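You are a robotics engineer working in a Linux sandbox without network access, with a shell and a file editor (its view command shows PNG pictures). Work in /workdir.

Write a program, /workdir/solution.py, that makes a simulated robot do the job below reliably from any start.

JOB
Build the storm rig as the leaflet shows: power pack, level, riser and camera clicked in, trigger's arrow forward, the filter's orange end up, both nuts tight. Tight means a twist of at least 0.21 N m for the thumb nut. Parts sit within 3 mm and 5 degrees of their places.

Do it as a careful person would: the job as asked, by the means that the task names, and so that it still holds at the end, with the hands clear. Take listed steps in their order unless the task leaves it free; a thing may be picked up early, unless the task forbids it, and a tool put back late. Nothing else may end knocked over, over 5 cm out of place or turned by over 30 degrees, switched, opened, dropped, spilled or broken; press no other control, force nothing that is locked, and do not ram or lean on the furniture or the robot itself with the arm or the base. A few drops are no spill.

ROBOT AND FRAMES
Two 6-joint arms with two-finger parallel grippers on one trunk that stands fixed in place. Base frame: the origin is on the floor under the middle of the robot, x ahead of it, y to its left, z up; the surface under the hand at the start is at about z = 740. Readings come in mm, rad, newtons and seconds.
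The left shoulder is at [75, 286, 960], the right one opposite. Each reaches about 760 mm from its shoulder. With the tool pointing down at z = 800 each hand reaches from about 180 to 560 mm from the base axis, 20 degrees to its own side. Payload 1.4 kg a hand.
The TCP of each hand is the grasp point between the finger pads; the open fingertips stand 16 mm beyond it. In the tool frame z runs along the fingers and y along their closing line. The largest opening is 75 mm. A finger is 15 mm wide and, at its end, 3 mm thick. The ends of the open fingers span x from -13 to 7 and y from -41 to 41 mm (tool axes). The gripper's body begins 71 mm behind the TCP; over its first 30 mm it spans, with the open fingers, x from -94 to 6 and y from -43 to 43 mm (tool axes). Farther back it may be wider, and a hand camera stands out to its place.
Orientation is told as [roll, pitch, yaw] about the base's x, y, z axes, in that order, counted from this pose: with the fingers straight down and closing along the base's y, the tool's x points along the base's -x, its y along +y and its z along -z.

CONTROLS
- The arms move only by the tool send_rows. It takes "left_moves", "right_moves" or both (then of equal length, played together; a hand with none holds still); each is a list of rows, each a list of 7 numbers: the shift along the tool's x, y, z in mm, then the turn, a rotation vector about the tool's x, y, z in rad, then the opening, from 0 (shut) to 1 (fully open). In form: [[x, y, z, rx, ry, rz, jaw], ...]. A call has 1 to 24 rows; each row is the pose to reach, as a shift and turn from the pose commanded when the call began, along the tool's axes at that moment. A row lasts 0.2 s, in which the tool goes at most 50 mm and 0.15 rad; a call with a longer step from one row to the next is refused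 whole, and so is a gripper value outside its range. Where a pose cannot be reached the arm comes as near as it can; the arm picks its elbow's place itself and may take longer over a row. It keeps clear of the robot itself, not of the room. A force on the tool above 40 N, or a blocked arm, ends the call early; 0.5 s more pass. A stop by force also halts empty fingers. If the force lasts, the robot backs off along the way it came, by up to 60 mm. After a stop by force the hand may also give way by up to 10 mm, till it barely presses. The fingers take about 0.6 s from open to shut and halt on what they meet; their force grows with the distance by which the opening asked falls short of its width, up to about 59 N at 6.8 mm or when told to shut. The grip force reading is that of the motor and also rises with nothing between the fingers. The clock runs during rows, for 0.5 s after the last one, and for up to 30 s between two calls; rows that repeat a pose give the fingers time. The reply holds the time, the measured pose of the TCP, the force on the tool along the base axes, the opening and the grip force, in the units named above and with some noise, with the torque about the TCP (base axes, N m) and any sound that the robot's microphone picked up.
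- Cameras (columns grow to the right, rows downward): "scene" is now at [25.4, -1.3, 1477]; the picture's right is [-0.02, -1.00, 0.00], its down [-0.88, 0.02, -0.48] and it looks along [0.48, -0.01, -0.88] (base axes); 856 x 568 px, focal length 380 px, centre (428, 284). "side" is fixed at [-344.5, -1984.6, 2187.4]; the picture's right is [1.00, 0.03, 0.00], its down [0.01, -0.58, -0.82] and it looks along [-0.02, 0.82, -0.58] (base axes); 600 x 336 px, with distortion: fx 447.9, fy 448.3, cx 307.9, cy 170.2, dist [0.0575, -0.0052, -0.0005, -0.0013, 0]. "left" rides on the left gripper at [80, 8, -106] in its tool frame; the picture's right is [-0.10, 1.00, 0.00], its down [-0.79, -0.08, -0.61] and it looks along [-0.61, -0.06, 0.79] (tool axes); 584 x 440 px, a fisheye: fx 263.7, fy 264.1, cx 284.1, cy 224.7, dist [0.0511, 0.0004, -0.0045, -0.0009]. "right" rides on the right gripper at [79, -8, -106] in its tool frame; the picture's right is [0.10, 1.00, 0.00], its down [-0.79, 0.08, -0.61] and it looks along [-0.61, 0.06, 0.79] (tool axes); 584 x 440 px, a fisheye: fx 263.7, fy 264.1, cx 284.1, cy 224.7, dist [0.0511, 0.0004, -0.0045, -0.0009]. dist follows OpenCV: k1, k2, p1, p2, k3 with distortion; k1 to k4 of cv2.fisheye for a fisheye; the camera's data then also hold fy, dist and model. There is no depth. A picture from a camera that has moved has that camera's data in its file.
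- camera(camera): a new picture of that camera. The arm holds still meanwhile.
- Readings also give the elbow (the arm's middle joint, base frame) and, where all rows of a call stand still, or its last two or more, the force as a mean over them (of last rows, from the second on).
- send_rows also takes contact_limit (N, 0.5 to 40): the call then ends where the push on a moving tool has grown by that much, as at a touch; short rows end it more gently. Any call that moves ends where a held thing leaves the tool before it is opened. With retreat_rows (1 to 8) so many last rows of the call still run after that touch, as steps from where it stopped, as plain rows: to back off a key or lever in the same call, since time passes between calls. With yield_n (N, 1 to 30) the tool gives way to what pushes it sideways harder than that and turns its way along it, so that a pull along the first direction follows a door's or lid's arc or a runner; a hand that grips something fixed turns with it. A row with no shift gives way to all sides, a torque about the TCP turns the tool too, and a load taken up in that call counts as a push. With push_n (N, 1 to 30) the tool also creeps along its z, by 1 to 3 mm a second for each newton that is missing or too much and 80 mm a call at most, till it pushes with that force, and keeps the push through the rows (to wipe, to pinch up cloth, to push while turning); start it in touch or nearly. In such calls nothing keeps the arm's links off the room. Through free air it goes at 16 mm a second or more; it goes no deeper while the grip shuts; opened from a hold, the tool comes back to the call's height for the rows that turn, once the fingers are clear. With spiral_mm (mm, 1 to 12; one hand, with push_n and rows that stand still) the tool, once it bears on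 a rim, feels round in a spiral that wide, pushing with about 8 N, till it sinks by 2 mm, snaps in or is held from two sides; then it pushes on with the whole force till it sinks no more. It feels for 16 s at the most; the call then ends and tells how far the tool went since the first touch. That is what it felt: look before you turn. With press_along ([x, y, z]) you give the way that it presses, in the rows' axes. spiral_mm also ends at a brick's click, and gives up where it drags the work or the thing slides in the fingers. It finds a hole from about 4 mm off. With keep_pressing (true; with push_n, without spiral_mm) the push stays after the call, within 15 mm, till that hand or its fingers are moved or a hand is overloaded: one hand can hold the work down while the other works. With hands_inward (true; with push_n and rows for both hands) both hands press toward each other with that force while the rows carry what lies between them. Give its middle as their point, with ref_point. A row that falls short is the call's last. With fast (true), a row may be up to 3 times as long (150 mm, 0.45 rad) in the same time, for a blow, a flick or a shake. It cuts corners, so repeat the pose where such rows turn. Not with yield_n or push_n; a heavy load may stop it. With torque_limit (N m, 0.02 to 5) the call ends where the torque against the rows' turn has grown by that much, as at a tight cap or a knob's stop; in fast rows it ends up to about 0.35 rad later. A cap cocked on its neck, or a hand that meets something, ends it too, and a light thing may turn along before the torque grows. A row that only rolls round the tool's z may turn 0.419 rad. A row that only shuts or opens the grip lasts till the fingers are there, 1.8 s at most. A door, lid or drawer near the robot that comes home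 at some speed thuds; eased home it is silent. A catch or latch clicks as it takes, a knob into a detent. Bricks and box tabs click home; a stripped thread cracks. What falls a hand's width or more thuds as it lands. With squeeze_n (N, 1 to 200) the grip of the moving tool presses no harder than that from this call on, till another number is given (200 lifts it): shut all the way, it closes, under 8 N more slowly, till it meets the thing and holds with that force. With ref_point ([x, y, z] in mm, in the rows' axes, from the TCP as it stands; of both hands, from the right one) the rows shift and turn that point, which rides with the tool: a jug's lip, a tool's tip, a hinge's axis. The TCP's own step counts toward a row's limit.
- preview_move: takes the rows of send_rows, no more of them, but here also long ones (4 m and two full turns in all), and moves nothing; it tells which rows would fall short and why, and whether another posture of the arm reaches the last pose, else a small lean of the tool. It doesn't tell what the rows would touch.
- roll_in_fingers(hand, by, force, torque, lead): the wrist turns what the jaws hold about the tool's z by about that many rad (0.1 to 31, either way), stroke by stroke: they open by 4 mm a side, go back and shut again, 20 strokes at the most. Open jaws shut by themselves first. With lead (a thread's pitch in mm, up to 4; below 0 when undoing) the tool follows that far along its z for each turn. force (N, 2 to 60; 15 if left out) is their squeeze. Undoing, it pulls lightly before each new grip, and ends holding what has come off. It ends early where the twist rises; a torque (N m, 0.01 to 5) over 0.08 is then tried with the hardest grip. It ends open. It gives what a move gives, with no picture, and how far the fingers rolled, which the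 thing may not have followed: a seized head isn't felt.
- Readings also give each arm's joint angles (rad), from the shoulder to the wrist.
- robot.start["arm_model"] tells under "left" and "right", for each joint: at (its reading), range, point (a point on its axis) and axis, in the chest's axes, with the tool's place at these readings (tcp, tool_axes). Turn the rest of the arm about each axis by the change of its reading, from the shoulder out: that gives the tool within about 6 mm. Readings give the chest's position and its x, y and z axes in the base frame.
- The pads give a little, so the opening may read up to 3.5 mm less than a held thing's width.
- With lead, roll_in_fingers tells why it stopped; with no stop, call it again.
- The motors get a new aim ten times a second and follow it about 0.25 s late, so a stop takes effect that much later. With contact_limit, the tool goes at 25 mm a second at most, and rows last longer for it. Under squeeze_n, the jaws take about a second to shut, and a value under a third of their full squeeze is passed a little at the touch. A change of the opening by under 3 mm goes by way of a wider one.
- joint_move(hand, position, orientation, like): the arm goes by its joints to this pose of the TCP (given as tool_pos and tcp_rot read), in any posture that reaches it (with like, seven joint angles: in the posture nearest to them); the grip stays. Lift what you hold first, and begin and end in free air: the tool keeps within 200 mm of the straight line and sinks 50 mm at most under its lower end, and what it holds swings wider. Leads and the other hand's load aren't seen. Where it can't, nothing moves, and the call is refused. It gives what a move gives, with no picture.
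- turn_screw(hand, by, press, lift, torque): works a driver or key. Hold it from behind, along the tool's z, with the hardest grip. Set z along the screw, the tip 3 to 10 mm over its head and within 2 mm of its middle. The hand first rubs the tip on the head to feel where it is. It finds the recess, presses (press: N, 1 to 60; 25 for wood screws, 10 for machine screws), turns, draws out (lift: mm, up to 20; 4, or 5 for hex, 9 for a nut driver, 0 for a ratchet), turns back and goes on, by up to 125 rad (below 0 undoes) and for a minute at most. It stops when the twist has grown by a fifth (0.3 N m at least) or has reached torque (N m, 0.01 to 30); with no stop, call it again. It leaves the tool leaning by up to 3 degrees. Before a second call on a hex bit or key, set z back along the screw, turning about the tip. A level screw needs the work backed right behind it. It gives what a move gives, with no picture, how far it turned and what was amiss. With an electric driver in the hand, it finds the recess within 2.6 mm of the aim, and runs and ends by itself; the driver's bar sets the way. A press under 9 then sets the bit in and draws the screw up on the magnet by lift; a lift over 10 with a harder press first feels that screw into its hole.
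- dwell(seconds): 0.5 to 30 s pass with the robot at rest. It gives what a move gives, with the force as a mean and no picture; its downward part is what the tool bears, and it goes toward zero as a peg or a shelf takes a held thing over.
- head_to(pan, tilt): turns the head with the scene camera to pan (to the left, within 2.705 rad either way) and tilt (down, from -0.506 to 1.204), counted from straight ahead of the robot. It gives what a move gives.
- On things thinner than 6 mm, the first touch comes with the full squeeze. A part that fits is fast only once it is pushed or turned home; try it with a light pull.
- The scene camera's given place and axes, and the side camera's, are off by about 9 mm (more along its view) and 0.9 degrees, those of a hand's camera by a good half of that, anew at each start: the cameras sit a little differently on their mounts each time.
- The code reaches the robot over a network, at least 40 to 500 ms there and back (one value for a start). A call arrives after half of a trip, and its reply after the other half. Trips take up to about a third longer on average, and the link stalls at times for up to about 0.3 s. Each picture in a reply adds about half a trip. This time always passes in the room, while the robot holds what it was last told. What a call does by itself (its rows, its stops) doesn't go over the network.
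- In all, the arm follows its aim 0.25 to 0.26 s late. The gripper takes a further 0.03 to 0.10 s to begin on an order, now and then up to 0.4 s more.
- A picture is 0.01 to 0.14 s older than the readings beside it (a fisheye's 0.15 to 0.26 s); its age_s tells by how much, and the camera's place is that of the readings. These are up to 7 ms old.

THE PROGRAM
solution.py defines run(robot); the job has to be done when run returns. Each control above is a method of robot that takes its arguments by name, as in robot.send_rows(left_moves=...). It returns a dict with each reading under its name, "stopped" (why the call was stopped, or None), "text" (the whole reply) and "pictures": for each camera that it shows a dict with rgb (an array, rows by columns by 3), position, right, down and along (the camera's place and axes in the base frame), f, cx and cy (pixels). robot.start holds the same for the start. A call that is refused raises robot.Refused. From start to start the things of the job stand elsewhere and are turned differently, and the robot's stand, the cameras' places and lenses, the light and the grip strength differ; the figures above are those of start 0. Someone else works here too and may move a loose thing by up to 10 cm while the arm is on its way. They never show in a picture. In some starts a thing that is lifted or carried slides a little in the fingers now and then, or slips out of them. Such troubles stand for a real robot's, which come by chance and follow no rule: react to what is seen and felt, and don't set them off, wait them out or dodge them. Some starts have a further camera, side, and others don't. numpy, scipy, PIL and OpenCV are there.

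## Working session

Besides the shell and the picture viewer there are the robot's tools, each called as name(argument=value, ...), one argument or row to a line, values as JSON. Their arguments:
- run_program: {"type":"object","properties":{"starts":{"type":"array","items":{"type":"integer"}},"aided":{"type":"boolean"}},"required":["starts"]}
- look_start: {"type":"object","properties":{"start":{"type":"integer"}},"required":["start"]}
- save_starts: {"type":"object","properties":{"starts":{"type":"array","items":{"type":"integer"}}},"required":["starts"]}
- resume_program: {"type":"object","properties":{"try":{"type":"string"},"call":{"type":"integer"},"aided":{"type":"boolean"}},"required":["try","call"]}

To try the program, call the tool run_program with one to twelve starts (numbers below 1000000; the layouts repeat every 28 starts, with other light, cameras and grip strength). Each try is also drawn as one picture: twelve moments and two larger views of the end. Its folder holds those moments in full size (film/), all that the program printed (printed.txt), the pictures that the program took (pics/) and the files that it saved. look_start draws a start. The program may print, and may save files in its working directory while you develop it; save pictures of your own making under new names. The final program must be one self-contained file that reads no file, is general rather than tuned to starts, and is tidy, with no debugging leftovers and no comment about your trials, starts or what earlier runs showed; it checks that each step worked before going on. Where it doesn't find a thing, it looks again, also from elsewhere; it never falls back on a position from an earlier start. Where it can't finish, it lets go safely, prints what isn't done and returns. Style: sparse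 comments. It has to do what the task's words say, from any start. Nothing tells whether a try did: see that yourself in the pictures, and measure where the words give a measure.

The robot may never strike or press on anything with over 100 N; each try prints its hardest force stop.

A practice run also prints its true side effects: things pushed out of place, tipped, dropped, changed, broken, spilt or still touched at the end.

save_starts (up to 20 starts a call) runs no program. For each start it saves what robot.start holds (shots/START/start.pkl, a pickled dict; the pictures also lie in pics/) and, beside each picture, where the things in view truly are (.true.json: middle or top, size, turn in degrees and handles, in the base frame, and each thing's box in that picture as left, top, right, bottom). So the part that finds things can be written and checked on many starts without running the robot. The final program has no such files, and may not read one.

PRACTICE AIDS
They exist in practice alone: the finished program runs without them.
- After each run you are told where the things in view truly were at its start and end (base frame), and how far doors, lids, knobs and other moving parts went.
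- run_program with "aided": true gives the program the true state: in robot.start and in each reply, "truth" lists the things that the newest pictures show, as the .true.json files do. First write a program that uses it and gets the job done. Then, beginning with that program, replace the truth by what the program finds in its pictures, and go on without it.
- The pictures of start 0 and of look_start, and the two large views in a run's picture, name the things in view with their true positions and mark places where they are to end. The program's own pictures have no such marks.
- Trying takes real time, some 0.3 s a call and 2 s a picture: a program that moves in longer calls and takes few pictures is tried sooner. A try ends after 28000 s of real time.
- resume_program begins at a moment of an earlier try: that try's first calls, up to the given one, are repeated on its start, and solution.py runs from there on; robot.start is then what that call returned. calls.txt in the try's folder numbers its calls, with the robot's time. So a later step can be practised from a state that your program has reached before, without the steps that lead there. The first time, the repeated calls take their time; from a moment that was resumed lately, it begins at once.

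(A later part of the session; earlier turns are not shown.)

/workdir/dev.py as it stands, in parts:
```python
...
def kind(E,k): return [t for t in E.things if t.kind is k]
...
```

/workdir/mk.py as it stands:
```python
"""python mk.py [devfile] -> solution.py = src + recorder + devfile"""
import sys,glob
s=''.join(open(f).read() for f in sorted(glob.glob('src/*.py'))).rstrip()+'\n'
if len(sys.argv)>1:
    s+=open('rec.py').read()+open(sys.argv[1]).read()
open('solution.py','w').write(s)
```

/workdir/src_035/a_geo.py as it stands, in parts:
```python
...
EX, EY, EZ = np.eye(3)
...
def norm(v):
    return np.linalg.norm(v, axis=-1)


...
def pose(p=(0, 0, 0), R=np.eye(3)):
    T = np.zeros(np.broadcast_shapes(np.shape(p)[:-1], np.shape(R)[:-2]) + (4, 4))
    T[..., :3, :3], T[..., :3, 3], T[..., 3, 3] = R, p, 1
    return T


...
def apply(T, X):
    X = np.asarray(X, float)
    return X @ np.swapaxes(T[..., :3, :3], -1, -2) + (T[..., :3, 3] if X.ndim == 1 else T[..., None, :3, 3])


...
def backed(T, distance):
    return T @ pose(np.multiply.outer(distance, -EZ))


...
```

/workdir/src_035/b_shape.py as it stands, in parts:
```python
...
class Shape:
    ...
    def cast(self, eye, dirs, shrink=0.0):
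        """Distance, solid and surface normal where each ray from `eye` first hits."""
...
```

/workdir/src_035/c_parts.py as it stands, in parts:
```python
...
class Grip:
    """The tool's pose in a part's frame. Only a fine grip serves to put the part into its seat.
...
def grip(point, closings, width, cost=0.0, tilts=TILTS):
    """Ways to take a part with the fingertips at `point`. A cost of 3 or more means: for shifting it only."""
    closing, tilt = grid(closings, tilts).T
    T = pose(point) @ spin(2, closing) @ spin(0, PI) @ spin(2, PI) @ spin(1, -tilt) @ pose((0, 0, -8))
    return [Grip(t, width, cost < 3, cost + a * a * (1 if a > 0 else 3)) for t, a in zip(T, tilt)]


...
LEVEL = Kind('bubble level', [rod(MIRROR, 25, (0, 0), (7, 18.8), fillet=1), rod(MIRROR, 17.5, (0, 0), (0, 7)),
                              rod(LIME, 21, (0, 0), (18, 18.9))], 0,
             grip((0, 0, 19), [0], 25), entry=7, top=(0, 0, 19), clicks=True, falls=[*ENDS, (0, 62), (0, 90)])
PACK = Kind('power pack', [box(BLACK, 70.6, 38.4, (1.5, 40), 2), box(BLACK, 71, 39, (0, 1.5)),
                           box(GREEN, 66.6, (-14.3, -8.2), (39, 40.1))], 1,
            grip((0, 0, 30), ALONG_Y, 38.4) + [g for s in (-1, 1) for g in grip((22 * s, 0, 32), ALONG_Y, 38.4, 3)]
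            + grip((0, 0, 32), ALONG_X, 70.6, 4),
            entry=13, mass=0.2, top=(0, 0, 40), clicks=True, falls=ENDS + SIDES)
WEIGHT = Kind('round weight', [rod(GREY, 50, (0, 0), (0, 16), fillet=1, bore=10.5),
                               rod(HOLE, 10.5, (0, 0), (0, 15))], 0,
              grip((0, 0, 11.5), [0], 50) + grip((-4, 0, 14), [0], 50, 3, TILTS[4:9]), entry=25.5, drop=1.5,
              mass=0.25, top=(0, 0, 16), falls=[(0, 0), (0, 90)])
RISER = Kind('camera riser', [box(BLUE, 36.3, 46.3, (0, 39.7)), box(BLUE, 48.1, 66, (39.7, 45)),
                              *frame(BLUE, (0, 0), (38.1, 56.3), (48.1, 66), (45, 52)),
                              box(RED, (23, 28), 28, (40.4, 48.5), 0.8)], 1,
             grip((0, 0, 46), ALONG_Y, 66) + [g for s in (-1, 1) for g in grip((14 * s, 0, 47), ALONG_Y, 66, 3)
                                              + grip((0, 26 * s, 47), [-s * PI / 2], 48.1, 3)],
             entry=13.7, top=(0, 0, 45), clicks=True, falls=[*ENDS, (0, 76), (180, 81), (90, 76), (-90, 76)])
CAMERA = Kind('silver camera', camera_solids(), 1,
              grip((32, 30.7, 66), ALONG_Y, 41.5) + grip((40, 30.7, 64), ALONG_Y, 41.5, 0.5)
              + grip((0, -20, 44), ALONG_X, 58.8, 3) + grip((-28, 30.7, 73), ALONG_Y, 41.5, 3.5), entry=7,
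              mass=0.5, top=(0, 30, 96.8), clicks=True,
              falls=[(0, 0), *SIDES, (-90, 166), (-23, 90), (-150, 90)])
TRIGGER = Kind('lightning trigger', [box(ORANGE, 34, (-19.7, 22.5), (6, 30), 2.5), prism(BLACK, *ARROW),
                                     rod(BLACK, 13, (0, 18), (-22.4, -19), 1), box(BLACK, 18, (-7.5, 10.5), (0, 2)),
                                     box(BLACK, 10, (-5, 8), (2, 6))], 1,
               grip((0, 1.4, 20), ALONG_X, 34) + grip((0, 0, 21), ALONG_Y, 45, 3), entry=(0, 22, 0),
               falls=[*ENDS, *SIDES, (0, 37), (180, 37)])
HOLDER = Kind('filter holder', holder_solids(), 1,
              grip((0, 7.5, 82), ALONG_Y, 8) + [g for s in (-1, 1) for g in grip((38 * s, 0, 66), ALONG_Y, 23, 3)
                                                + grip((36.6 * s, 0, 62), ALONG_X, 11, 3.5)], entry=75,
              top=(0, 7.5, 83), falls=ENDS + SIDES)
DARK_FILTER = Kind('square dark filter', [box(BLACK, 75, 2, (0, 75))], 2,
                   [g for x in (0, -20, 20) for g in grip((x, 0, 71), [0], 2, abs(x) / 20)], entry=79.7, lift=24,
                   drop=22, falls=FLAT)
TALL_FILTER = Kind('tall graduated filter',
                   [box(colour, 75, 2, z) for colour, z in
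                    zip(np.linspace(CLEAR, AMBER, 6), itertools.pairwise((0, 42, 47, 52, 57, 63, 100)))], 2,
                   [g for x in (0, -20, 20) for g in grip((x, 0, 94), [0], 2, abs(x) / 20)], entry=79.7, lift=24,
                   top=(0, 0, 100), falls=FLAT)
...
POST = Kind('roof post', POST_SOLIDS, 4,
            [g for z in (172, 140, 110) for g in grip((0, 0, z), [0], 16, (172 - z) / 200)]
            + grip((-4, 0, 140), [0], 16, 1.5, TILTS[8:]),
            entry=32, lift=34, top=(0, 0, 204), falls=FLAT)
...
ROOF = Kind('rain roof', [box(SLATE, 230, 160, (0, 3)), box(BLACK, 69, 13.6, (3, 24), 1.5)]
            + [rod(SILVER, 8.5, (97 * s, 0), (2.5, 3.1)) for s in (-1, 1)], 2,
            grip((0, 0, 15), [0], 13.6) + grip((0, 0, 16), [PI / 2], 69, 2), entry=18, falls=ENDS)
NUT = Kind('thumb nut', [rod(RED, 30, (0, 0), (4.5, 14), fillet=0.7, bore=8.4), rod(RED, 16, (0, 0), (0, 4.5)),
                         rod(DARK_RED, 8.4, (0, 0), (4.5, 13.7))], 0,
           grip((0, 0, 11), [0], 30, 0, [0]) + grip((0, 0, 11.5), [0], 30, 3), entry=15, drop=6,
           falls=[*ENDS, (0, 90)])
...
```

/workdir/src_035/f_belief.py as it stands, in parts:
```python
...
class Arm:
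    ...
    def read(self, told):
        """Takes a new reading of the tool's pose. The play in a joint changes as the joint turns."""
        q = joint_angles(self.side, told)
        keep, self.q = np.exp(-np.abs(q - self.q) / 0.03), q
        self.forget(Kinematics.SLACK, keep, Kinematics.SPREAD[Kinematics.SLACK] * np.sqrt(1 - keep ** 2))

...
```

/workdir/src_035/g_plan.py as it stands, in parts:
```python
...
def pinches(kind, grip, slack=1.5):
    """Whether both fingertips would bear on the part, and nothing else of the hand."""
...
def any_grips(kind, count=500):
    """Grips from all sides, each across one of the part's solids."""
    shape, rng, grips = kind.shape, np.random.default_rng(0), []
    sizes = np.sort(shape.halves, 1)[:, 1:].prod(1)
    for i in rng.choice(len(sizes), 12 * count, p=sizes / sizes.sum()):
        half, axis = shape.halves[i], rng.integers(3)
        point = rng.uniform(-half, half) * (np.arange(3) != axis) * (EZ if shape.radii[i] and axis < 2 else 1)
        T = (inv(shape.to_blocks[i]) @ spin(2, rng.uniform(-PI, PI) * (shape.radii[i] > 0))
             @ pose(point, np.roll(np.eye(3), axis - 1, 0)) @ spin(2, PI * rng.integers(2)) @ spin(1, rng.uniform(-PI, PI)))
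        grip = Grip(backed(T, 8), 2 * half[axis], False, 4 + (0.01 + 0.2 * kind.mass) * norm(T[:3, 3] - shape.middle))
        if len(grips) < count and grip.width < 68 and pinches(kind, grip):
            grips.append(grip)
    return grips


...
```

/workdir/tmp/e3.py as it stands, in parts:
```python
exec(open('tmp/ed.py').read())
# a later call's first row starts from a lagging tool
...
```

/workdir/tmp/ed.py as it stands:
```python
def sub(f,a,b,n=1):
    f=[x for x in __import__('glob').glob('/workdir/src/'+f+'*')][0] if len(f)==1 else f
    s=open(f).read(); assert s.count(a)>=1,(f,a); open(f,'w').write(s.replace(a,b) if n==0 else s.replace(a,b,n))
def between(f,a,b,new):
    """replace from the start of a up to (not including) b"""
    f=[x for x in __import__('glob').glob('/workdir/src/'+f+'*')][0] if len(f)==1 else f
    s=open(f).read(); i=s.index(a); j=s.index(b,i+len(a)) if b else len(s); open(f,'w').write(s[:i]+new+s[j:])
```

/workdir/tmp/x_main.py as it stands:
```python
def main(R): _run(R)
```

```bash
cd /workdir && cat src/k_job.py
```

```text
# ---------------------------------------------------------------- the job

class Builder(Skills):
    def __init__(self, robot):
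        super().__init__(robot)
        self.fitted, self.done, self.attempt, self.placed = {}, 0, None, None
        self.stuck, self.tries, self.vain_searches = set(), Counter(), Counter()

    def busy(self):
        return next((arm for arm in self.arms if arm.held), None)

    # -- looking round

    def tour(self):
        """Gauges both arms against the plate and has a close look at every thing."""
        self.survey()
        if not self.plate.known:
            raise Setback('the plate does not show')
        for arm in self.arms:
            for jaw in (FULL_OPENING, 30):
                arm.jaw = jaw
                self.visit([arm], self.middle(self.plate), (260, 340))
            for thing in self.loose():
                if not thing.examined and thing.kind is not LEAFLET and (thing.T[1, 3] < -40) == (arm.side > 0):
                    arm.jaw = self.rng.uniform(15, FULL_OPENING)
                    self.visit([arm], self.middle(thing))
        self.search()

    def search(self):
        """Looks with the head, and with the hands for what that does not show: first where it cannot see."""
        view = self.survey()
        points = grid(np.arange(max(self.table[0, 0], 170) + 20, 720, 40), np.arange(*self.table[:, 1], 40), [TABLE + 10])
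        need = 1 + sum(8.0 * (norm(points - t.T[:3, 3]) < 90) for t in self.things if not t.known) + np.zeros(len(points))
        for _ in range(14):
            if view:
                uv, free = view.pixel(points), np.float32(self.unexplained(view))
                need *= np.where(view.shows(uv) & (view.sample(uv, free) > 0.5), 0.15, 1)
            need *= flat_distances(self.layout(), points) > 0
            if all(t.known or t.fallen for t in self.things):
                return
            near = norm(points[:, None] - points) < 110
            best = (near @ need).argmax()
            need[near[best]] *= 0.5
            view = self.visit(self.arms, points[best], (240, 380))
            if view:
                self.find_missing(view, [0.6])

    def retrieve(self, part):
        """Looks for a part that has fallen: where the head's picture hints at it, under the hand, then all over."""
        head, fall = self.picture(), np.r_[self.middle(part)[:2], TABLE + 10]
        spots = self.odd_spots(head, part, 5)
        hints = [apply(T, part.shape.middle) for merit, T, _ in self.lying_poses(head, part, spots)[:1] if merit > 0.45]
        rest = grid(np.arange(self.table[0, 0] + 40, 680, 150), np.arange(*self.table[:, 1], 150), [TABLE + 10])
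        rest = rest[np.argsort(norm(rest - fall))[:12]]
        visited = []
        for point in [*hints, fall, fall, *spots, *rest]:
            if sum(norm(point - earlier) < 70 for earlier, _ in visited) > (point is fall):
                continue
            view = self.visit(self.arms, point, (190, 300), [eye for earlier, eye in visited if norm(point - earlier) < 70])
            if view:
                visited.append((point, view.camera.T[:3, 3]))
                guesses = self.lying_poses(view, part, self.odd_spots(view, part, 4))
                self.note('guesses', point, [(round(m, 2), apply(T, part.shape.middle).round().tolist(), round(np.degrees(lean_of(T)))) for m, T, _ in guesses[:3]])
                if guesses and guesses[0][0] > 0.33 and self.inspect(part, view, guesses):
                    return
        self.vain_searches[part] += 1

    def inspect(self, part, view, guesses):
        """Makes out from several sides how a fallen part lies."""
        part.reset(None, guesses[0][1], 3 * ADRIFT)
        point, near = self.middle(part), 110 + 1.3 * part.shape.reach
        sights, eyes, guesses = [], [], guesses[:3]
        try:
            for again in (False, True, True):
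                if again:
                    part.known = True
                    view = self.visit(self.arms, point, (near, near + 70), eyes)
                    guesses += self.lying_poses(view, part, [point - part.shape.reach / 3 * EZ * (part.kind is not POST)])[:3] if view else []
                if view:
                    sights.append((self.match(view, part), inv(view.camera.T)))
                    eyes.append(view.camera.T[:3, 3])
        finally:
            part.known = False
        if self.decide(part, sights, guesses):
            return True
        part.not_at.append(point[:2])
        return False

    # -- making room

    def pick_ways(self, part, layout):
        def chastened(found):
            return {key: cost + 1.5 * sum(part.setbacks[k] for k in key) for key, cost in found.items()}
        found = chastened(ways(pick_costs, self.arms, part.kind, part.T, layout))
        if part.kind in FILTERS and abs(part.T[2, 1]) > 0.99:
            found |= chastened(flush_ways(self.arms, part.kind, part.T, layout))
        if part.parent is None and (part.fallen or min(found.values(), default=np.inf) > 5):
            found |= chastened(odd_ways(self.arms, part.kind, part.T, layout, self.rng))
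        return found

    def easy_ways(self, kind):
        return {(arm, grip): 0 for arm in self.arms for grip in usable_grips(kind) if grip.cost < 0.2}

    def take_up(self, part, way):
        self.attempt = part, way
        self.pick(part, way)

    def shift_aside(self, part, later):
        """Sets a part where it stands clear of a later layout. False if there is no way to."""
        layout = without(self.layout(part), part)
        way, spot = stopover(part.kind, self.pick_ways(part, layout), self.easy_ways(part.kind), layout, later,
                             self.table, self.rng)
        self.note('aside', part.kind.name, way and way.cost)
        if way:
            self.take_up(part, way)
            self.put_down(way.arm, spot)
        return way is not None

    def movable(self):
        return [t for t in self.loose() if t.kind.grips and t is not self.plate and not t.fallen]

    def rig_for(self, part, plate=None):
        return rig_before(steps_of(part.kind)[-1], self.plate.T if plate is None else plate)

    def clear_the_rig(self):
        """Shifts the parts that would be hard to take once the rig has grown beside them."""
        for part in self.movable():
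            rig, case = self.rig_for(part), (self.arms, part.kind, part.T)
            if (self.tries[part, self.plate] < 2 and np.isinf(pick_cost(*case, rig, True))
                    and pick_cost(*case, rig) > pick_cost(*case, {}) + 0.3):
                self.tries[part, self.plate] += self.shift_aside(part, rig)

    def get_at(self, part):
        """Draws a part nearer, or shifts a neighbour that bars the way to it. False if neither helps."""
        kind, layout = part.kind, without(self.layout(part), part)
        if part.parent is None and (part.fallen or kind.top and kind.top[2] < 20) and self.tries[part] < 5:
            way, shift = drag_plan(self.arms, part, layout, self.table, self.rng)
            if way:
                self.note('drag', kind.name, shift, way.cost)
                self.attempt = part, way
                self.tries[part] += 1
                self.drag(part, way, shift)
                return True
        now = min(self.pick_ways(part, layout).values(), default=np.inf)
        for other in sorted(self.movable(), key=lambda t: -t.shape.reach):
            if other is not part and norm(other.T[:3, 3] - part.T[:3, 3]) < 350 and self.tries[part, other] < 2:
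                found = self.pick_ways(part, without(layout, other))
                if min(found.values(), default=np.inf) < now - 0.7:
                    self.tries[part, other] += 1
                    if self.shift_aside(other, {**self.rig_for(other), **lane(min(found, key=found.get)[0], part.T)}):
                        return True
        return False

    def place_plate(self):
        plate = self.plate
        if self.busy():
            self.put_back(self.busy())
        goal, blockers = plate_plan(self.arms, plate, self.layout(), self.table, set(self.movable()) - self.stuck)
        self.note('plate', plate.T[:2, 3], np.degrees(yaw_of(plate.T)), goal[:2, 3], np.degrees(yaw_of(goal)), [t.kind.name for t in blockers])
        swept = {Ghost(PLATE.shape, i): (T, 10) for i, T in enumerate(slide(plate.T, goal, 6))}
        for part in blockers:
            if not (part.known and self.shift_aside(part, {**swept, **self.rig_for(part, goal)})):
                self.stuck |= {part} if part.known else set()
                raise Setback(f'the {part.kind.name} cannot be shifted')
        if max(gap(plate.T, goal) * np.array([1, 100])) > 5:
            way = plate_way(self.arms, plate, slide(plate.T, goal, 9), self.layout())
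            if way is None:
                raise Setback('the plate cannot be slid into reach')
            self.slide_plate(way, goal)
            if max(gap(plate.T, goal) * np.array([1, 200])) > 20:
                raise Setback('the plate did not follow the hand')
        self.placed = plate.T

    # -- the steps

    def seat_of(self, step):
        kind, under, at = STEPS[step]
        return Seat(self.plate if under is None else self.fitted[under], pose(at), kind.entry, kind.drop)

    def candidates(self, step):
        """The parts that may serve for a step; one that sits badly on the rig comes first."""
        parts = [t for t in self.present() if t.kind is STEPS[step][0] and t not in self.fitted.values()]
        return [t for t in parts if t.rides_on(self.plate)] or parts

    def seat_ways(self, step, part):
        base, at, _, _ = self.seat_of(step)
        return ways(seat_costs, self.arms, part.kind, base.T @ at, without(self.layout(base), part), True)

    def passing(self, part, first, second):
        """A meeting of the hands that leads on: to a `second` way, to one that can right the part, or to any."""
        kind, layout = part.kind, without(self.layout(), part)
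        grips = usable_grips(kind) + any_grips(kind)
        takers = {(arm, grip): grip.cost + cost for grip, cost in zip(grips, cost_to_go(kind, grips))
                  for arm in self.arms if cost < STAGE + PASSING}
        plan = meeting(kind, first, {**takers, **second}, layout, self.table, self.rng)
        if plan is None:
            goals = sorted(second, key=second.get)[:8]
            helpers = {(self.other(arm), grip): PASSING + grip.cost for grip in grips[-150:] for arm, goal in goals
                       if hand_gap(grip, goal) > HANDS_APART + 3}
            plan = meeting(kind, first, helpers, layout, self.table, self.rng)
        return plan

    def onward(self, part, first, second, limit=np.inf):
        """The best way on from the `first` ways to the `second`, by a spot on the table or by a meeting of the hands."""
        kind, layout, best = part.kind, without(self.layout(part), part), (limit, None, None)
        least = min(first.values(), default=np.inf) + min(second.values(), default=np.inf)
        for rest, cost, links in sorted(zip(kind.rests, *righting(kind)), key=lambda item: item[1]):
            if least + 2 + cost < best[0]:
                takers = {(arm, grip): cost + grip.cost for arm in self.arms for grip in links} if cost else second
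                way, spot = stopover(kind, first, takers, layout, {}, self.table, self.rng, rest)
                best = min(best, (way.cost + 2, way, spot) if way else best, key=lambda option: option[0])
        if least + PASSING + 4 < best[0]:
            plan = self.passing(part, first, second)
            best = min(best, (plan.cost + PASSING, plan.give, plan) if plan else best, key=lambda option: option[0])
        return best

    def choose(self, step):
        """The part to take for a step, how, and what to do with it if it has to be gripped anew."""
        options = []
        for part in self.candidates(step):
            first, second = self.pick_ways(part, without(self.layout(part), part)), self.seat_ways(step, part)
            way = best_way(first, second)
            if way:
                options.append((way.cost, way, None, part))
            if way is None or way.cost > 4 and part.kind not in RACKED:
                options.append((*self.onward(part, first, second, way.cost if way else np.inf), part))
        return min((option for option in options if option[1]), key=lambda option: option[0], default=[None] * 4)[1:]

    def take_for(self, step):
        name = STEPS[step][0].name
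        if not self.candidates(step):
            raise Setback(f'no {name} is in sight')
        way, then, part = self.choose(step)
        if way:
            self.note('step', step, name, way.arm.name, np.degrees(lean_of(part.T @ way.grip.T @ TOOL_DOWN)).round(), round(way.cost, 1), then is not None)
            self.take_up(part, way)
            self.hand_on(way.arm, then)
        elif not any(self.get_at(part) for part in self.candidates(step)):
            for part in self.candidates(step):
                if part.fallen:
                    part.question()
            raise Setback(f'there is no way to bring a {name} to its place')

    def hand_on(self, arm, then):
        if isinstance(then, Meeting):
            self.note('pass', arm.held.kind.name, then.take.arm.name, then.T[:3, 3], round(then.cost, 1), then.take.grip.fine)
            self.pass_on(then)
        elif then is not None:
            self.note('down', round(np.degrees(lean_of(then))))
            self.put_down(arm, then)

    def regrip(self, arm, step):
        """Sets the held part down to take it anew, or passes it to the other hand."""
        then = self.onward(arm.held, {(arm, self.actual_grip(arm)): 0}, self.seat_ways(step, arm.held))[2]
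        if then is None:
            raise Setback(f'the {arm.held.kind.name} cannot be gripped anew')
        self.hand_on(arm, then)

    def fetch(self, step):
        """Gets the step's part into a hand, with a grip that serves at its seat."""
        kind, (base, at, _, _) = STEPS[step][0], self.seat_of(step)
        if not self.busy():
            self.clear_the_rig()
        for _ in range(9):
            arm = self.busy()
            if arm is None:
                self.take_for(step)
            elif arm.held.kind is not kind or arm.failures > 1:
                self.put_back(arm)
            elif arm.grip.fine and np.isfinite(seat_costs(arm, self.actual_grip(arm), kind, base.T @ at, self.layout(base), 0).min()):
                return arm
            else:
                self.regrip(arm, step)
        raise Setback(f'the {kind.name} cannot be gripped as its place asks')

    def put_back(self, arm):
        """Returns the held part to its stand, to a free spot on the table, or to where it lay."""
        part, kind, grip = arm.held, arm.held.kind, self.actual_grip(arm)
        if kind in RACKED:
            stand, local = part.rack
            if grip.fine and np.isfinite(pick_costs(arm, grip, kind, stand.T @ local, self.layout(stand), 0).min()):
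                return self.insert(arm, Seat(stand, local, (kind.lift - 8) * EZ, 0.0))
            return self.put_down(arm, part.haunts[0])
        spot = stopover(kind, {(arm, grip): 0}, self.easy_ways(kind), self.layout(part), self.rig_for(part),
                        self.table, self.rng)[1]
        self.put_down(arm, part.haunts[0] if spot is None else spot)

    def adopt(self, part, step):
        """Takes a part that has fallen into its seat as put there."""
        seat, found = self.seat_of(step), self.seat_ways(step, part)
        arm, grip = min(found, key=found.get)
        twin = self.best_twin(seat_costs, arm, grip, part.kind, seat.base.T @ seat.at, without(self.layout(seat.base), part))
        self.go(arm, backed(raised(seat.base.T @ seat.at, max(0, short_of(seat, part))) @ twin @ grip.T, NUT_BACK_OFF + 15))
        doubtful = short_of(seat, part) > 2
        self.set_seated(part, seat)
        self.finish(arm, part, seat, doubtful)

    def do_step(self, step):
        if step <= steps_of(RISER)[0] and max(gap(self.plate.T, self.placed) * np.array([1, 200])) > 18:
            self.place_plate()
        seat = self.seat_of(step)
        if not (step in self.fitted and self.fitted[step].known):
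            self.fitted.pop(step, None)
            part = next((t for t in self.candidates(step) if t.fallen and t.parent is None and lies_in(seat, t)), None)
            if part and not self.busy() and self.seat_ways(step, part):
                self.adopt(part, step)
            else:
                arm = self.fetch(step)
                part = arm.held
                self.insert(arm, seat)
            self.fitted[step] = part
        if STEPS[step][0] is NUT:
            self.screw(self.fitted[step], seat)

    # -- setbacks

    def withdraw(self, arm):
        if not arm.held and arm.opening > arm.jaw + 1.5:
            self.set_jaw(arm, min(arm.opening + 10, FULL_OPENING))
        if clearance(arm, arm.q[None], arm.opening, self.obstacles(arm))[0][0] < 12:
            self.back_off(arm, 30)
        self.park(arm)

    def recover(self, thorough):
        """Takes the hands away and looks at everything. `thorough`: what is missing may have been knocked over."""
        if self.busy():
            self.busy().failures += 1
            self.survey()
            return
        if self.attempt:
            part, way = self.attempt
            part.setbacks.update([way.arm, way.grip])
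            if part.known and part not in self.fitted.values() and (part.fallen or part.setbacks.total() == 6):
                part.question()
        self.attempt = None
        for arm in self.arms:
            self.withdraw(arm)
        self.search()
        for part in self.things:
            if not part.known and part.kind.rests and (part.fallen or thorough) and self.vain_searches[part] < 3:
                self.retrieve(part)

    def persist(self, action, *arguments, tries=9):
        for attempt in range(tries):
            try:
                if attempt:
                    self.recover(attempt > 1)
                action(*arguments)
                self.attempt = None
                return
            except Setback as setback:
                print(f'Setback: {setback}.')
        raise Setback('too many setbacks')

    def build(self):
        self.swing_clear()
        self.persist(self.tour)
        self.persist(self.place_plate)
        for step in range(len(STEPS)):
            self.persist(self.do_step, step)
            self.done += 1

    def leave(self):
        """Lets go of what a hand still holds and takes both hands clear."""
        for arm in self.arms:
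            for action in (self.put_back, self.put_back, self.release, self.withdraw, self.withdraw):
                try:
                    if arm.held or action == self.withdraw:
                        action(arm)
                except Setback as setback:
                    print(f'Setback: {setback}.')

    def release(self, arm):
        lowest = apply(arm.held.T, arm.held.shape.skin)[:, 2].min()
        try:
            self.straight(arm, raised(arm.T, TABLE - lowest - 3), 5, contact_limit=5)
        finally:
            self.let_go(arm, 8)


def run(robot):
    builder = Builder(robot)
    try:
        builder.build()
    except Setback as setback:
        print(f'Stopped: {setback}.')
    builder.leave()
    left = [kind.name for kind, _, _ in STEPS[builder.done:]]
    print('Not done: ' + ', '.join(left) + '.' if left else 'The storm rig is built.')
```

```bash
cd /workdir && cat src/b_shape.py src/c_parts.py; cat tmp/d1.py
```

```text
# ---------------------------------------------------------------- shapes

FACES = ((0, 3, 2, 1), (4, 5, 6, 7), (0, 1, 5, 4), (1, 2, 6, 5), (2, 3, 7, 6), (3, 0, 4, 7))


def prism(colour, low, high, fillet=0.0):
    return dict(colour=colour, corners=np.array([*low, *high], float), fillet=fillet)


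def box(colour, x, y, z, fillet=0.0, top=None):
    """A span is (from, to), or one number for a width about zero. `top` tapers the box."""
    def ring(x, y, z):
        (x0, x1), (y0, y1) = [sorted(s) if isinstance(s, tuple) else (-s / 2, s / 2) for s in (x, y)]
        return [(x0, y0, z), (x1, y0, z), (x1, y1, z), (x0, y1, z)]
    return prism(colour, ring(x, y, z[0]), ring(*(top or (x, y)), z[1]), fillet)


def rod(colour, diameter, at, span, axis=2, fillet=0.0, bore=0.0):
    centre = np.insert(np.array(at, float), axis, 0)
    return dict(colour=colour, radius=diameter / 2, centre=centre, span=span, axis=axis, fillet=fillet, bore=bore / 2)


def frame(colour, at, inside, outside, z):
    (x, y), (a, b), (c, d) = at, np.divide(inside, 2), np.divide(outside, 2)
    return [box(colour, (x - c, x - a), (y - d, y + d), z), box(colour, (x + a, x + c), (y - d, y + d), z),
            box(colour, (x - a, x + a), (y - d, y - b), z), box(colour, (x - a, x + a), (y + b, y + d), z)]


def prism_planes(corners):
    quads = corners[np.array(FACES)]
    normals = unit(np.cross(quads[:, 2] - quads[:, 0], quads[:, 3] - quads[:, 1]))
    return normals, (normals * quads.mean(1)).sum(1)


def prism_edges(solid, step):
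    corners, r = solid['corners'], solid['fillet']
    normals, _ = prism_planes(corners)
    for f, g in itertools.combinations(range(6), 2):
        shared = sorted(set(FACES[f]) & set(FACES[g]))
        if len(shared) < 2:
            continue
        a, b = corners[shared]
        length = norm(b - a)
        if length > 2 * r + 2.5:
            s = np.arange(r + 1, length - r - 1, step)
            s += (length - r - 1 - s[-1]) / 2
            along, n1, n2 = (b - a) / length, normals[f], normals[g]
            P = a + s[:, None] * along - r * (n1 + n2) / (1 + n1 @ n2)
            yield P, along, n1, n2, r


def rod_edges(solid, step):
    k, r, (lo, hi) = solid['axis'], solid['fillet'], solid['span']
    axis, u, v = np.roll(np.eye(3), -k, 0)
    for radius, out, r in ((solid['radius'], 1, r), (solid['bore'], -1, 0)):
        if radius:
            a = np.linspace(0, 2 * PI, max(12, int(6.3 * radius / step)), endpoint=False)[:, None]
            radial = np.cos(a) * u + np.sin(a) * v
            for end, s in ((lo, -1), (hi, 1)):
                P = solid['centre'] + (radius - r) * radial + (end - s * r) * axis
                yield P, np.cross(axis, radial), out * radial, s * axis, r
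    s = np.arange(lo + 1 + solid['fillet'], hi - 1 - solid['fillet'], step)
    for side in (axis, -axis):
        yield solid['centre'] + s[:, None] * axis, side, np.zeros(3), np.zeros(3), solid['radius']


def block_of(solid):
    """A solid as an obstacle: its frame, half sizes, and the radius of its corners about that frame's z."""
    if 'corners' in solid:
        lo, hi = solid['corners'].min(0), solid['corners'].max(0)
        return pose((lo + hi) / 2), (hi - lo) / 2, 0.0
    axes, r, (lo, hi) = np.roll(np.eye(3), -solid['axis'] - 1, 0).T, solid['radius'], solid['span']
    return pose(solid['centre'] + axes[:, 2] * (lo + hi) / 2, axes), np.array([r, r, (hi - lo) / 2]), r


class Shape:
    """A union of coloured prisms and rods, with sample points along its edges."""

    def __init__(self, solids, step=2.0):
        prisms = [s for s in solids if 'corners' in s]
        self.rods = [s for s in solids if 'radius' in s]
        self.solids = prisms + self.rods
        planes = [prism_planes(s['corners']) for s in prisms]
        self.normals = np.array([p[0] for p in planes]).reshape(-1, 6, 3)
        self.offsets = np.array([p[1] for p in planes]).reshape(-1, 6)
        self.colours = np.array([s['colour'] for s in self.solids], float)
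        rows = []
        for s in self.solids:
            for P, *rest in (prism_edges if 'corners' in s else rod_edges)(s, step):
                rows.append(np.hstack([P, *(np.broadcast_to(c, P.shape) for c in rest[:3]), np.full((len(P), 1), rest[3])]))
        self.edges = np.vstack(rows)
        frames, self.halves, self.radii = (np.array(x) for x in zip(*map(block_of, self.solids)))
        self.to_blocks = inv(frames)
        self.skin = self.cover(frames)
        self.lo, self.hi = self.skin.min(0), self.skin.max(0)
        self.middle = (self.lo + self.hi) / 2
        self.reach = norm(self.hi - self.lo) / 2 + 1

    def cover(self, frames, step=13):
        points = []
        for T, half, r in zip(frames, self.halves, self.radii):
            P = grid(*(np.linspace(-h, h, int(2 * h / step) + 2 + (r > 0)) for h in half))
            P = P[(np.abs(P) > half - 1e-6).any(1)]
            if r:
                P[:, :2] *= r / np.maximum(norm(P[:, :2]), r)[:, None]
            points.append(apply(T, P))
        points = np.vstack(points)
        points = points[self.distance(points) > -0.6]
        return points[np.unique(np.round(points / 5), axis=0, return_index=True)[1]]

    def distance(self, X):
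        """Signed distance from points (n, 3) to the solids' bounding blocks."""
        d = np.abs(apply(self.to_blocks, X)) - self.halves[:, None]
        r = self.radii[:, None]
        a, b = d[..., 0] + r, d[..., 1] + r
        flat = np.hypot(np.maximum(a, 0), np.maximum(b, 0)) + np.minimum(np.maximum(a, b), 0) - r
        up = d[..., 2]
        return (np.hypot(np.maximum(flat, 0), np.maximum(up, 0)) + np.minimum(np.maximum(flat, up), 0)).min(0)

    def cast(self, eye, dirs, shrink=0.0):
        """Distance, solid and surface normal where each ray from `eye` first hits."""
        best, which, normal = np.full(len(dirs), np.inf), np.zeros(len(dirs), int), np.zeros((len(dirs), 3))
        to_middle = self.middle - eye
        near = to_middle @ to_middle - np.maximum(dirs @ to_middle, 0) ** 2 < self.reach ** 2
        near |= norm(to_middle) < self.reach
        if not near.any():
            return best, which, normal
        D = dirs[near]
        rows = np.arange(len(D))
        hits, normals = [], []
        if len(self.normals):
            rate = (D @ self.normals.reshape(-1, 3).T).reshape(len(D), -1, 6)
            t = (self.offsets - shrink - self.normals @ eye) / np.where(np.abs(rate) < 1e-9, 1e-9, rate)
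            enter = np.where(rate <= -1e-9, t, -np.inf)
            first, last = enter.max(2), np.where(rate > -1e-9, t, np.inf).min(2)
            first = np.where((first < last) & (first > 0), first, np.inf)
            s = first.argmin(1)
            hits.append((first[rows, s], s))
            normals.append(self.normals[s, enter[rows, s].argmax(1)])
        for i, s in enumerate(self.rods, len(self.normals)):
            t, n = self.cast_rod(s, eye, D, shrink)
            hits.append((t, np.full(len(D), i)))
            normals.append(n)
        hits = np.array(hits)
        k = hits[:, 0].argmin(0)
        best[near], which[near], normal[near] = hits[k, 0, rows], hits[k, 1, rows], np.array(normals)[k, rows]
        return best, which, normal

    @staticmethod
    def cast_rod(s, eye, D, shrink):
        k = s['axis']
        flat = 1 - np.eye(3)[k]
        o, d = (eye - s['centre']) * flat, D * flat
        a, b = (d * d).sum(1) + 1e-12, d @ o

        def wall(radius):
            root = np.sqrt(np.maximum(b * b - a * (o @ o - radius ** 2), 0))
            return (-b - root) / a, (-b + root) / a
        rate = np.where(np.abs(D[:, k]) < 1e-9, 1e-9, D[:, k])
        caps = (np.array([s['span'][0] + shrink, s['span'][1] - shrink])[:, None] - eye[k]) / rate
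        t0, t1 = wall(s['radius'] - shrink)
        first, last = np.maximum(t0, caps.min(0)), np.minimum(t1, caps.max(0))
        side = np.where(t0 > caps.min(0), 1.0, 0.0)
        if s['bore']:
            h0, h1 = wall(s['bore'] + shrink)
            inside = (first > h0) & (first < h1)
            first, side = np.where(inside, h1, first), np.where(inside, -1.0, side)
        normal = np.where(side[:, None] != 0, side[:, None] * unit(o + first[:, None] * d),
                          -np.sign(rate)[:, None] * np.eye(3)[k])
        return np.where((first < last) & (first > 0), first, np.inf), normal

    def outline(self, eye):
        """The edge points as seen from `eye`: place, tangent, rounding, and whether each can show."""
        E = self.edges
        P, T, n1, n2, r = E[:, :3], E[:, 3:6], E[:, 6:9], E[:, 9:12], E[:, 12]
        view = unit(eye - P)
        f1, f2 = (n1 * view).sum(1), (n2 * view).sum(1)
        across = unit(np.cross(T, view))
        across *= np.where(((n1 + n2) * across).sum(1) < 0, -1, 1)[:, None]
        contour = f1 * f2 <= 0
        keep = contour | ((f1 > 0) & (r < 1.2))
        P = P + r[:, None] * np.where(contour[:, None], across, unit(n1 + n2))
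        return P, T, np.where(n1.any(1), r, 0), keep

    def lying(self, bearing, angle):
        """Its pose on level ground, over the origin, when the side at this bearing and angle from -z is down."""
        T, rims = spin(1, angle) @ spin(2, -bearing), self.edges[self.edges[:, 6:9].any(1)]
        return pose(-np.r_[apply(T, self.middle)[:2], (apply(T, rims[:, :3])[:, 2] - rims[:, 12]).min()]) @ T


class Balls:
    """A union of balls (x, y, z, radius), as an obstacle."""

    def __init__(self, balls):
        self.X, self.r = balls[:, :3], balls[:, 3]
        self.lo, self.hi = (self.X - self.r[:, None]).min(0), (self.X + self.r[:, None]).max(0)

    def distance(self, X):
        return (cdist(X, self.X) - self.r).min(1)


# ---------------------------------------------------------------- the kit

# Colours of level faces against the table's, and how bright upright faces are against level ones.
BLACK, SHINY_BLACK, HOLE = (0.26, 0.26, 0.26, 0.62), (0.3, 0.26, 0.18, 0.6), (0.13, 0.12, 0.12, 1)
GREY, SCREEN, SLATE = (0.5, 0.51, 0.53, 0.62), (0.5, 0.52, 0.52, 0.62), (0.55, 0.64, 0.7, 0.7)
SILVER, BRASSY, STEEL = (0.88, 0.87, 0.85, 0.77), (1.0, 0.9, 0.6, 0.7), (0.72, 0.71, 0.71, 1)
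WHITE, PAPER, CLEAR = (1.1, 1.09, 1.05, 0.85), (1.25, 1.22, 1.18, 1), (0.85, 0.82, 0.78, 1)
YELLOW, ORANGE, AMBER = (1.13, 0.91, 0.3, 0.65), (1.25, 0.66, 0.34, 0.56), (0.66, 0.3, 0.14, 1)
RED, DARK_RED, LIME = (1.0, 0.36, 0.33, 0.6), (0.29, 0.05, 0.04, 1), (1.1, 1.22, 0.48, 0.7)
GREEN, BLUE, MIRROR = (0.46, 0.82, 0.55, 0.6), (0.35, 0.54, 0.79, 0.61), (0.88, 0.88, 0.88, 0.93)
ALONG_Y, ALONG_X = (0, PI), (PI / 2, -PI / 2)
ENDS, SIDES, FLAT = [(0, 0), (0, 180)], [(0, 90), (180, 90), (90, 90), (-90, 90)], [(90, 90)]
TILTS = np.radians([-25, -12, 0, 10, 20, 30, 38, 44, 50, 60, 70, 80])


@dataclass(eq=False)
class Grip:
    """The tool's pose in a part's frame. Only a fine grip serves to put the part into its seat.

    The fingers close on the part turned by `skew`, which it loses as it settles between the pads.
    """
    T: np.ndarray
    width: float
    fine: bool
    cost: float
    skew: tuple = (0, 0, 0)

    def closing(self):
        return replace(self, T=self.T @ pose(8 * EZ) @ twist((0, 0, 0, *self.skew)) @ pose(-8 * EZ), skew=(0, 0, 0))


def grip(point, closings, width, cost=0.0, tilts=TILTS):
    """Ways to take a part with the fingertips at `point`. A cost of 3 or more means: for shifting it only."""
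    closing, tilt = grid(closings, tilts).T
    T = pose(point) @ spin(2, closing) @ spin(0, PI) @ spin(2, PI) @ spin(1, -tilt) @ pose((0, 0, -8))
    return [Grip(t, width, cost < 3, cost + a * a * (1 if a > 0 else 3)) for t, a in zip(T, tilt)]


def shows_foot(grip):
    x, _, z = inv(grip.T)[:3, 3] - (80, 0, -106)
    return x < 0.04 * z


class Kind:
    """A sort of thing. Its grips are given but for its symmetry.

    turns: how many turns about z leave it the same (0: round); entry: where it begins to enter its seat;
    lift: how high it comes free; drop: how far over its seat the fingers have to leave it;
    top: where fingertips can press it home; clicks: whether it has to click in;
    falls: how it can lie after a fall, in degrees as for Shape.lying.
    """

    def __init__(self, name, solids, turns=1, grips=(), entry=0.0, lift=10.0, drop=0.0, mass=0.05, top=None,
                 clicks=False, falls=()):
        self.name, self.shape, self.mass, self.top, self.clicks = name, Shape(solids), mass, top, clicks
        self.rests = [self.shape.lying(*np.radians(fall)) for fall in falls]
        self.grips = [replace(g, cost=g.cost + 2 * (not shows_foot(g))) for g in grips]
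        self.lift, self.drop = lift, drop
        self.entry = entry * EZ if np.isscalar(entry) else np.array(entry, float)
        self.round, self.period = not turns, 2 * PI / (turns or 24)
        self.twins = spin(2, np.arange(turns or 24) * self.period)


def plate_solids():
    solids = [box(YELLOW, 250, 170, (4, 9)), rod(SHINY_BLACK, 26, (88, -64), (9, 16), bore=18.7)]
    for s in (-1, 1):
        solids += frame(SHINY_BLACK, (97 * s, -20), (17, 17), (23.6, 23.6), (9, 41))
        solids.append(rod(BRASSY, 8, (92 * s, 52), (9, 34.5), fillet=1.3))
    return (solids + frame(SHINY_BLACK, (0, 58), (73, 41), (77.4, 44.8), (9, 21.8))
            + frame(SHINY_BLACK, (0, -8), (37.4, 47.4), (44.8, 54.8), (9, 22.7)))


def camera_solids():
    return [box(BLACK, 123, (10, 51.5), (8.8, 62.4), 2), box(SILVER, 123, (10, 51.5), (62.4, 78), 1.5),
            rod(BLACK, 58.8, (0, 42), (-50, 8), 1), rod(SILVER, 58.8, (0, 42), (8, 10), 1),
            box(BLACK, 70, (-52, -50), (8, 78)), box(BLACK, (-61.1, -37.9), (-5.7, 14), (11.7, 62.8), 5),
            rod(BLACK, 20, (39.9, 31.8), (78, 83.5)), rod(BLACK, 18, (-32, 33.7), (78, 83.5)),
            rod(RED, 8.8, (-51, 21.7), (78, 81)), box(SILVER, 38, (11, 50.5), (78, 90), top=(30, (18.8, 51.5))),
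            box(SILVER, (6, 12), (22.8, 46.6), (90, 96.8)), box(SILVER, (-12, -6), (22.8, 46.6), (90, 96.8)),
            box(SCREEN, (-42.3, 35.2), (50.5, 51.8), (13.9, 58.3)), box(BLACK, 21.8, (48.5, 52), (70.1, 85.7)),
            box(BLACK, 36.5, (-9.7, 44), (0, 8))]


def holder_solids():
    solids = [box(GREY, 84, (3.6, 11.5), (77, 83)), box(PAPER, 24.2, (5, 10.2), (82, 83.1)),
              box(GREY, 82, (-11.4, 3.2), (0, 3.3))]
    for s in (-1, 1):
        solids.append(box(GREY, (38.4 * s, 42 * s), (-11.4, 11.5), (0, 82)))
        solids += [box(GREY, (x * s, 42 * s), y, (0, 82))
                   for x, y in ((31.1, (8.8, 11.5)), (32.1, (3.6, 6.2)), (32.1, (-5.6, 0.4)), (32.1, (-11.4, -8.6)))]
    return solids


ARROW = [[(-0.05, -15, z), (0.05, -15, z), (6.1, -4.9, z), (-6.1, -4.9, z)] for z in (29, 30.1)]
POST_SOLIDS = [box(STEEL, 16, 16, (0, 186)), rod(SILVER, 8, (0, 0), (186, 204), fillet=1)]

PLATE = Kind('ground plate', plate_solids(), 1,
             grip((0, -8, 20), ALONG_X, 44.8, 3) + grip((0, -8, 20), ALONG_Y, 54.8, 3), lift=0, mass=1.1)
LEVEL = Kind('bubble level', [rod(MIRROR, 25, (0, 0), (7, 18.8), fillet=1), rod(MIRROR, 17.5, (0, 0), (0, 7)),
                              rod(LIME, 21, (0, 0), (18, 18.9))], 0,
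             grip((0, 0, 19), [0], 25), entry=7, top=(0, 0, 19), clicks=True, falls=[*ENDS, (0, 62), (0, 90)])
PACK = Kind('power pack', [box(BLACK, 70.6, 38.4, (1.5, 40), 2), box(BLACK, 71, 39, (0, 1.5)),
                           box(GREEN, 66.6, (-14.3, -8.2), (39, 40.1))], 1,
            grip((0, 0, 30), ALONG_Y, 38.4) + [g for s in (-1, 1) for g in grip((22 * s, 0, 32), ALONG_Y, 38.4, 3)]
            + grip((0, 0, 32), ALONG_X, 70.6, 4),
            entry=13, mass=0.2, top=(0, 0, 40), clicks=True, falls=ENDS + SIDES)
WEIGHT = Kind('round weight', [rod(GREY, 50, (0, 0), (0, 16), fillet=1, bore=10.5),
                               rod(HOLE, 10.5, (0, 0), (0, 15))], 0,
              grip((0, 0, 11.5), [0], 50) + grip((-4, 0, 14), [0], 50, 3, TILTS[4:9]), entry=25.5, drop=1.5,
              mass=0.25, top=(0, 0, 16), falls=[(0, 0), (0, 90)])
RISER = Kind('camera riser', [box(BLUE, 36.3, 46.3, (0, 39.7)), box(BLUE, 48.1, 66, (39.7, 45)),
                              *frame(BLUE, (0, 0), (38.1, 56.3), (48.1, 66), (45, 52)),
                              box(RED, (23, 28), 28, (40.4, 48.5), 0.8)], 1,
             grip((0, 0, 46), ALONG_Y, 66) + [g for s in (-1, 1) for g in grip((14 * s, 0, 47), ALONG_Y, 66, 3)
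                                              + grip((0, 26 * s, 47), [-s * PI / 2], 48.1, 3)],
             entry=13.7, top=(0, 0, 45), clicks=True, falls=[*ENDS, (0, 76), (180, 81), (90, 76), (-90, 76)])
CAMERA = Kind('silver camera', camera_solids(), 1,
              grip((32, 30.7, 66), ALONG_Y, 41.5) + grip((40, 30.7, 64), ALONG_Y, 41.5, 0.5)
              + grip((0, -20, 44), ALONG_X, 58.8, 3) + grip((-28, 30.7, 73), ALONG_Y, 41.5, 3.5), entry=7,
              mass=0.5, top=(0, 30, 96.8), clicks=True,
              falls=[(0, 0), *SIDES, (-90, 166), (-23, 90), (-150, 90)])
TRIGGER = Kind('lightning trigger', [box(ORANGE, 34, (-19.7, 22.5), (6, 30), 2.5), prism(BLACK, *ARROW),
                                     rod(BLACK, 13, (0, 18), (-22.4, -19), 1), box(BLACK, 18, (-7.5, 10.5), (0, 2)),
                                     box(BLACK, 10, (-5, 8), (2, 6))], 1,
               grip((0, 1.4, 20), ALONG_X, 34) + grip((0, 0, 21), ALONG_Y, 45, 3), entry=(0, 22, 0),
               falls=[*ENDS, *SIDES, (0, 37), (180, 37)])
HOLDER = Kind('filter holder', holder_solids(), 1,
              grip((0, 7.5, 82), ALONG_Y, 8) + [g for s in (-1, 1) for g in grip((38 * s, 0, 66), ALONG_Y, 23, 3)
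                                                + grip((36.6 * s, 0, 62), ALONG_X, 11, 3.5)], entry=75,
              top=(0, 7.5, 83), falls=ENDS + SIDES)
DARK_FILTER = Kind('square dark filter', [box(BLACK, 75, 2, (0, 75))], 2,
                   [g for x in (0, -20, 20) for g in grip((x, 0, 71), [0], 2, abs(x) / 20)], entry=79.7, lift=24,
                   drop=22, falls=FLAT)
TALL_FILTER = Kind('tall graduated filter',
                   [box(colour, 75, 2, z) for colour, z in
                    zip(np.linspace(CLEAR, AMBER, 6), itertools.pairwise((0, 42, 47, 52, 57, 63, 100)))], 2,
                   [g for x in (0, -20, 20) for g in grip((x, 0, 94), [0], 2, abs(x) / 20)], entry=79.7, lift=24,
                   top=(0, 0, 100), falls=FLAT)
FILTERS = DARK_FILTER, TALL_FILTER
POST = Kind('roof post', POST_SOLIDS, 4,
            [g for z in (172, 140, 110) for g in grip((0, 0, z), [0], 16, (172 - z) / 200)]
            + grip((-4, 0, 140), [0], 16, 1.5, TILTS[8:]),
            entry=32, lift=34, top=(0, 0, 204), falls=FLAT)
RACKED = *FILTERS, POST
ROOF = Kind('rain roof', [box(SLATE, 230, 160, (0, 3)), box(BLACK, 69, 13.6, (3, 24), 1.5)]
            + [rod(SILVER, 8.5, (97 * s, 0), (2.5, 3.1)) for s in (-1, 1)], 2,
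            grip((0, 0, 15), [0], 13.6) + grip((0, 0, 16), [PI / 2], 69, 2), entry=18, falls=ENDS)
NUT = Kind('thumb nut', [rod(RED, 30, (0, 0), (4.5, 14), fillet=0.7, bore=8.4), rod(RED, 16, (0, 0), (0, 4.5)),
                         rod(DARK_RED, 8.4, (0, 0), (4.5, 13.7))], 0,
           grip((0, 0, 11), [0], 30, 0, [0]) + grip((0, 0, 11.5), [0], 30, 3), entry=15, drop=6,
           falls=[*ENDS, (0, 90)])
FILTER_STAND = Kind('filter stand', [box(WHITE, 111, 64, (0, 5))]
                    + [box(WHITE, 82.8, (17 * s, 24 * s), (5, 21)) for s in (-1, 1)], 2)
POST_STAND = Kind('post stand', [box(WHITE, 115, 37, (0, 5))]
                  + [box(WHITE, (22.6 * s, 47.4 * s), 24.8, (5, 30)) for s in (-1, 1)], 2)
LEAFLET = Kind('leaflet', [prism(PAPER, *[[(x, y + d, z) for x, d in ((-210, 0), (210, 0), (210, 3), (-210, 3))]
                                          for y, z in ((0, 0), (148, 257))])])
SHELF = Shape([box(GREY, (-200, 159), 860, (793, 856))], 50)

# The leaflet's order: part, the step that it sits on (None: the plate), and its place there.
STEPS = [(LEVEL, None, (88, -64, 9)), (PACK, None, (0, 58, 9)),
         (WEIGHT, None, (-92, 52, 9)), (WEIGHT, None, (92, 52, 9)),
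         (RISER, None, (0, -8, 9)), (CAMERA, 4, (0, -17.2, 45)), (TRIGGER, 5, (0, 34, 92)),
         (HOLDER, 5, (0, -58.2, 3)), (DARK_FILTER, 7, (0, 1.9, 3.3)), (TALL_FILTER, 7, (0, -7.1, 3.3)),
         (POST, None, (97, -20, 9)), (POST, None, (-97, -20, 9)), (ROOF, None, (0, -20, 195)),
         (NUT, 12, (97, 0, 3)), (NUT, 12, (-97, 0, 3))]


exec(open('dev.py').read())
E,arm,r=moment('035_start85',113)
p=kind(E,PACK)[0]
p.known=True; p.astray=False
lay=without(E.layout(p),p); print([(short(t),round(d,1)) for t,(T,d) in lay.items()])
grips=varied_grips(PACK,20000,E.rng,1); tools=p.T@np.array([g.T for g in grips])
for a in E.arms:
    q=a.kin.joints(tools); ok=joint_room(q)>.06; print(a.name,ok.sum(),len(roomy(a,tools,56,{})[0]),len(roomy(a,tools,56,lay)[0]))
    for t in lay:
        n=len(roomy(a,tools,56,{t:lay[t]})[0])
        if n<len(roomy(a,tools,56,{})[0]): print('  ',short(t),n)
print(len(odd_ways(E.arms,PACK,p.T,lay,E.rng)),p.fallen,p.parent)
```

```bash
cd /workdir && cat > tmp/e4.py <<'EOF'
exec(open('tmp/ed.py').read())
sub('g','''    """Grips from all sides, each across one of the part's solids."""
    shape, rng, grips = kind.shape, np.random.default_rng(0), []
''','''    """Grips from all sides, each across one of the part's solids, or across all that lie between the pads."""
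    def across(T):
        (a, _, m), (b, _, n) = (shape.cast(apply(T, 200 * side * EY), -side * T[None, :3, 1]) for side in (1, -1))
        return (T @ pose((b[0] - a[0]) / 2 * EY), 400 - a[0] - b[0]) if (m[0] - n[0]) @ T[:3, 1] > 1.9 else (T, np.inf)
    shape, rng, grips = kind.shape, np.random.default_rng(0), []
''')
sub('g','''        grip = Grip(backed(T, 8), 2 * half[axis], False, 4 + (0.01 + 0.2 * kind.mass) * norm(T[:3, 3] - shape.middle))
        if len(grips) < count and grip.width < 68 and pinches(kind, grip):
            grips.append(grip)
    return grips
''','''        options = (Grip(backed(T, 8), width, False, 4 + (0.01 + 0.2 * kind.mass) * norm(T[:3, 3] - shape.middle))
                   for T, width in ((T, 2 * half[axis]), across(T)) if width < 68)
        grips += itertools.islice((grip for grip in options if pinches(kind, grip)), 1)
        if len(grips) == count:
            break
    return grips
''')
EOF
python tmp/e4.py && python tmp/lint.py; python mk.py tmp/x_main.py; cat > tmp/d2.py <<'EOF'
exec(open('dev.py').read())
import time
for k in (LEVEL,PACK,WEIGHT,RISER,CAMERA,TRIGGER,HOLDER,DARK_FILTER,TALL_FILTER,POST,ROOF,NUT):
    t=time.time(); g=any_grips(k)
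    print(k.name,len(g),round(time.time()-t,1),sorted(Counter((int(np.abs(x.T[:3,1]).argmax()),round(x.width)) for x in g).items()))
EOF
python tmp/d2.py; python tmp/d1.py
```

```text
arity passed.add((a, b))
unused: ['EX', 'measure']
long lines: 23 164
bubble level 500 0.5 [((0, 25), 185), ((1, 25), 172), ((2, 19), 143)]
power pack 500 0.3 [((1, 38), 131), ((1, 39), 115), ((2, 40), 254)]
round weight 500 0.3 [((0, 50), 179), ((1, 50), 153), ((2, 16), 168)]
camera riser 500 0.6 [((0, 36), 29), ((0, 48), 64), ((0, 52), 96), ((1, 46), 40), ((1, 66), 267), ((2, 12), 4)]
silver camera 219 4.8 [((0, 36), 7), ((0, 38), 1), ((0, 59), 3), ((1, 2), 14), ((1, 40), 13), ((1, 42), 106), ((1, 57), 67), ((1, 58), 3), ((2, 51), 3), ((2, 59), 2)]
lightning trigger 500 0.6 [((0, 34), 227), ((1, 42), 29), ((1, 45), 62), ((2, 24), 50), ((2, 30), 132)]
filter holder 500 0.9 [((0, 10), 43), ((0, 11), 34), ((1, 8), 7), ((1, 15), 8), ((1, 23), 398), ((2, 3), 5), ((2, 6), 5)]
square dark filter 500 0.5 [((1, 2), 500)]
tall graduated filter 500 0.7 [((1, 2), 500)]
roof post 500 0.5 [((0, 8), 4), ((0, 16), 247), ((1, 8), 3), ((1, 16), 246)]
rain roof 500 2.4 [((1, 14), 11), ((2, 3), 488), ((2, 24), 1)]
thumb nut 500 0.6 [((0, 30), 197), ((1, 30), 184), ((2, 10), 8), ((2, 14), 111)]
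[('plat', np.float64(2.5)), ('roof', np.float64(2.6)), ('leaf', np.float64(4.9)), ('rise', np.float64(2.9)), ('nut', np.float64(3.7)), ('nut', np.float64(2.3)), ('leve', np.float64(2.6)), ('trig', np.float64(3.5)), ('stan', np.float64(4.1)), ('came', np.float64(3.2)), ('stan', np.float64(2.7)), ('weig', np.float64(3.0)), ('weig', np.float64(3.1)), ('hold', np.float64(3.9)), ('filt', np.float64(4.1)), ('filt', np.float64(4.2)), ('post', np.float64(2.9)), ('post', np.float64(2.6))]
left 2175 239 239
right 2444 1500 990
   plat 1499
   leaf 991
88 True None/workdir/src/g_plan.py:147: RuntimeWarning: invalid value encountered in scalar subtract
  return (T @ pose((b[0] - a[0]) / 2 * EY), 400 - a[0] - b[0]) if (m[0] - n[0]) @ T[:3, 1] > 1.9 else (T, np.inf)
```

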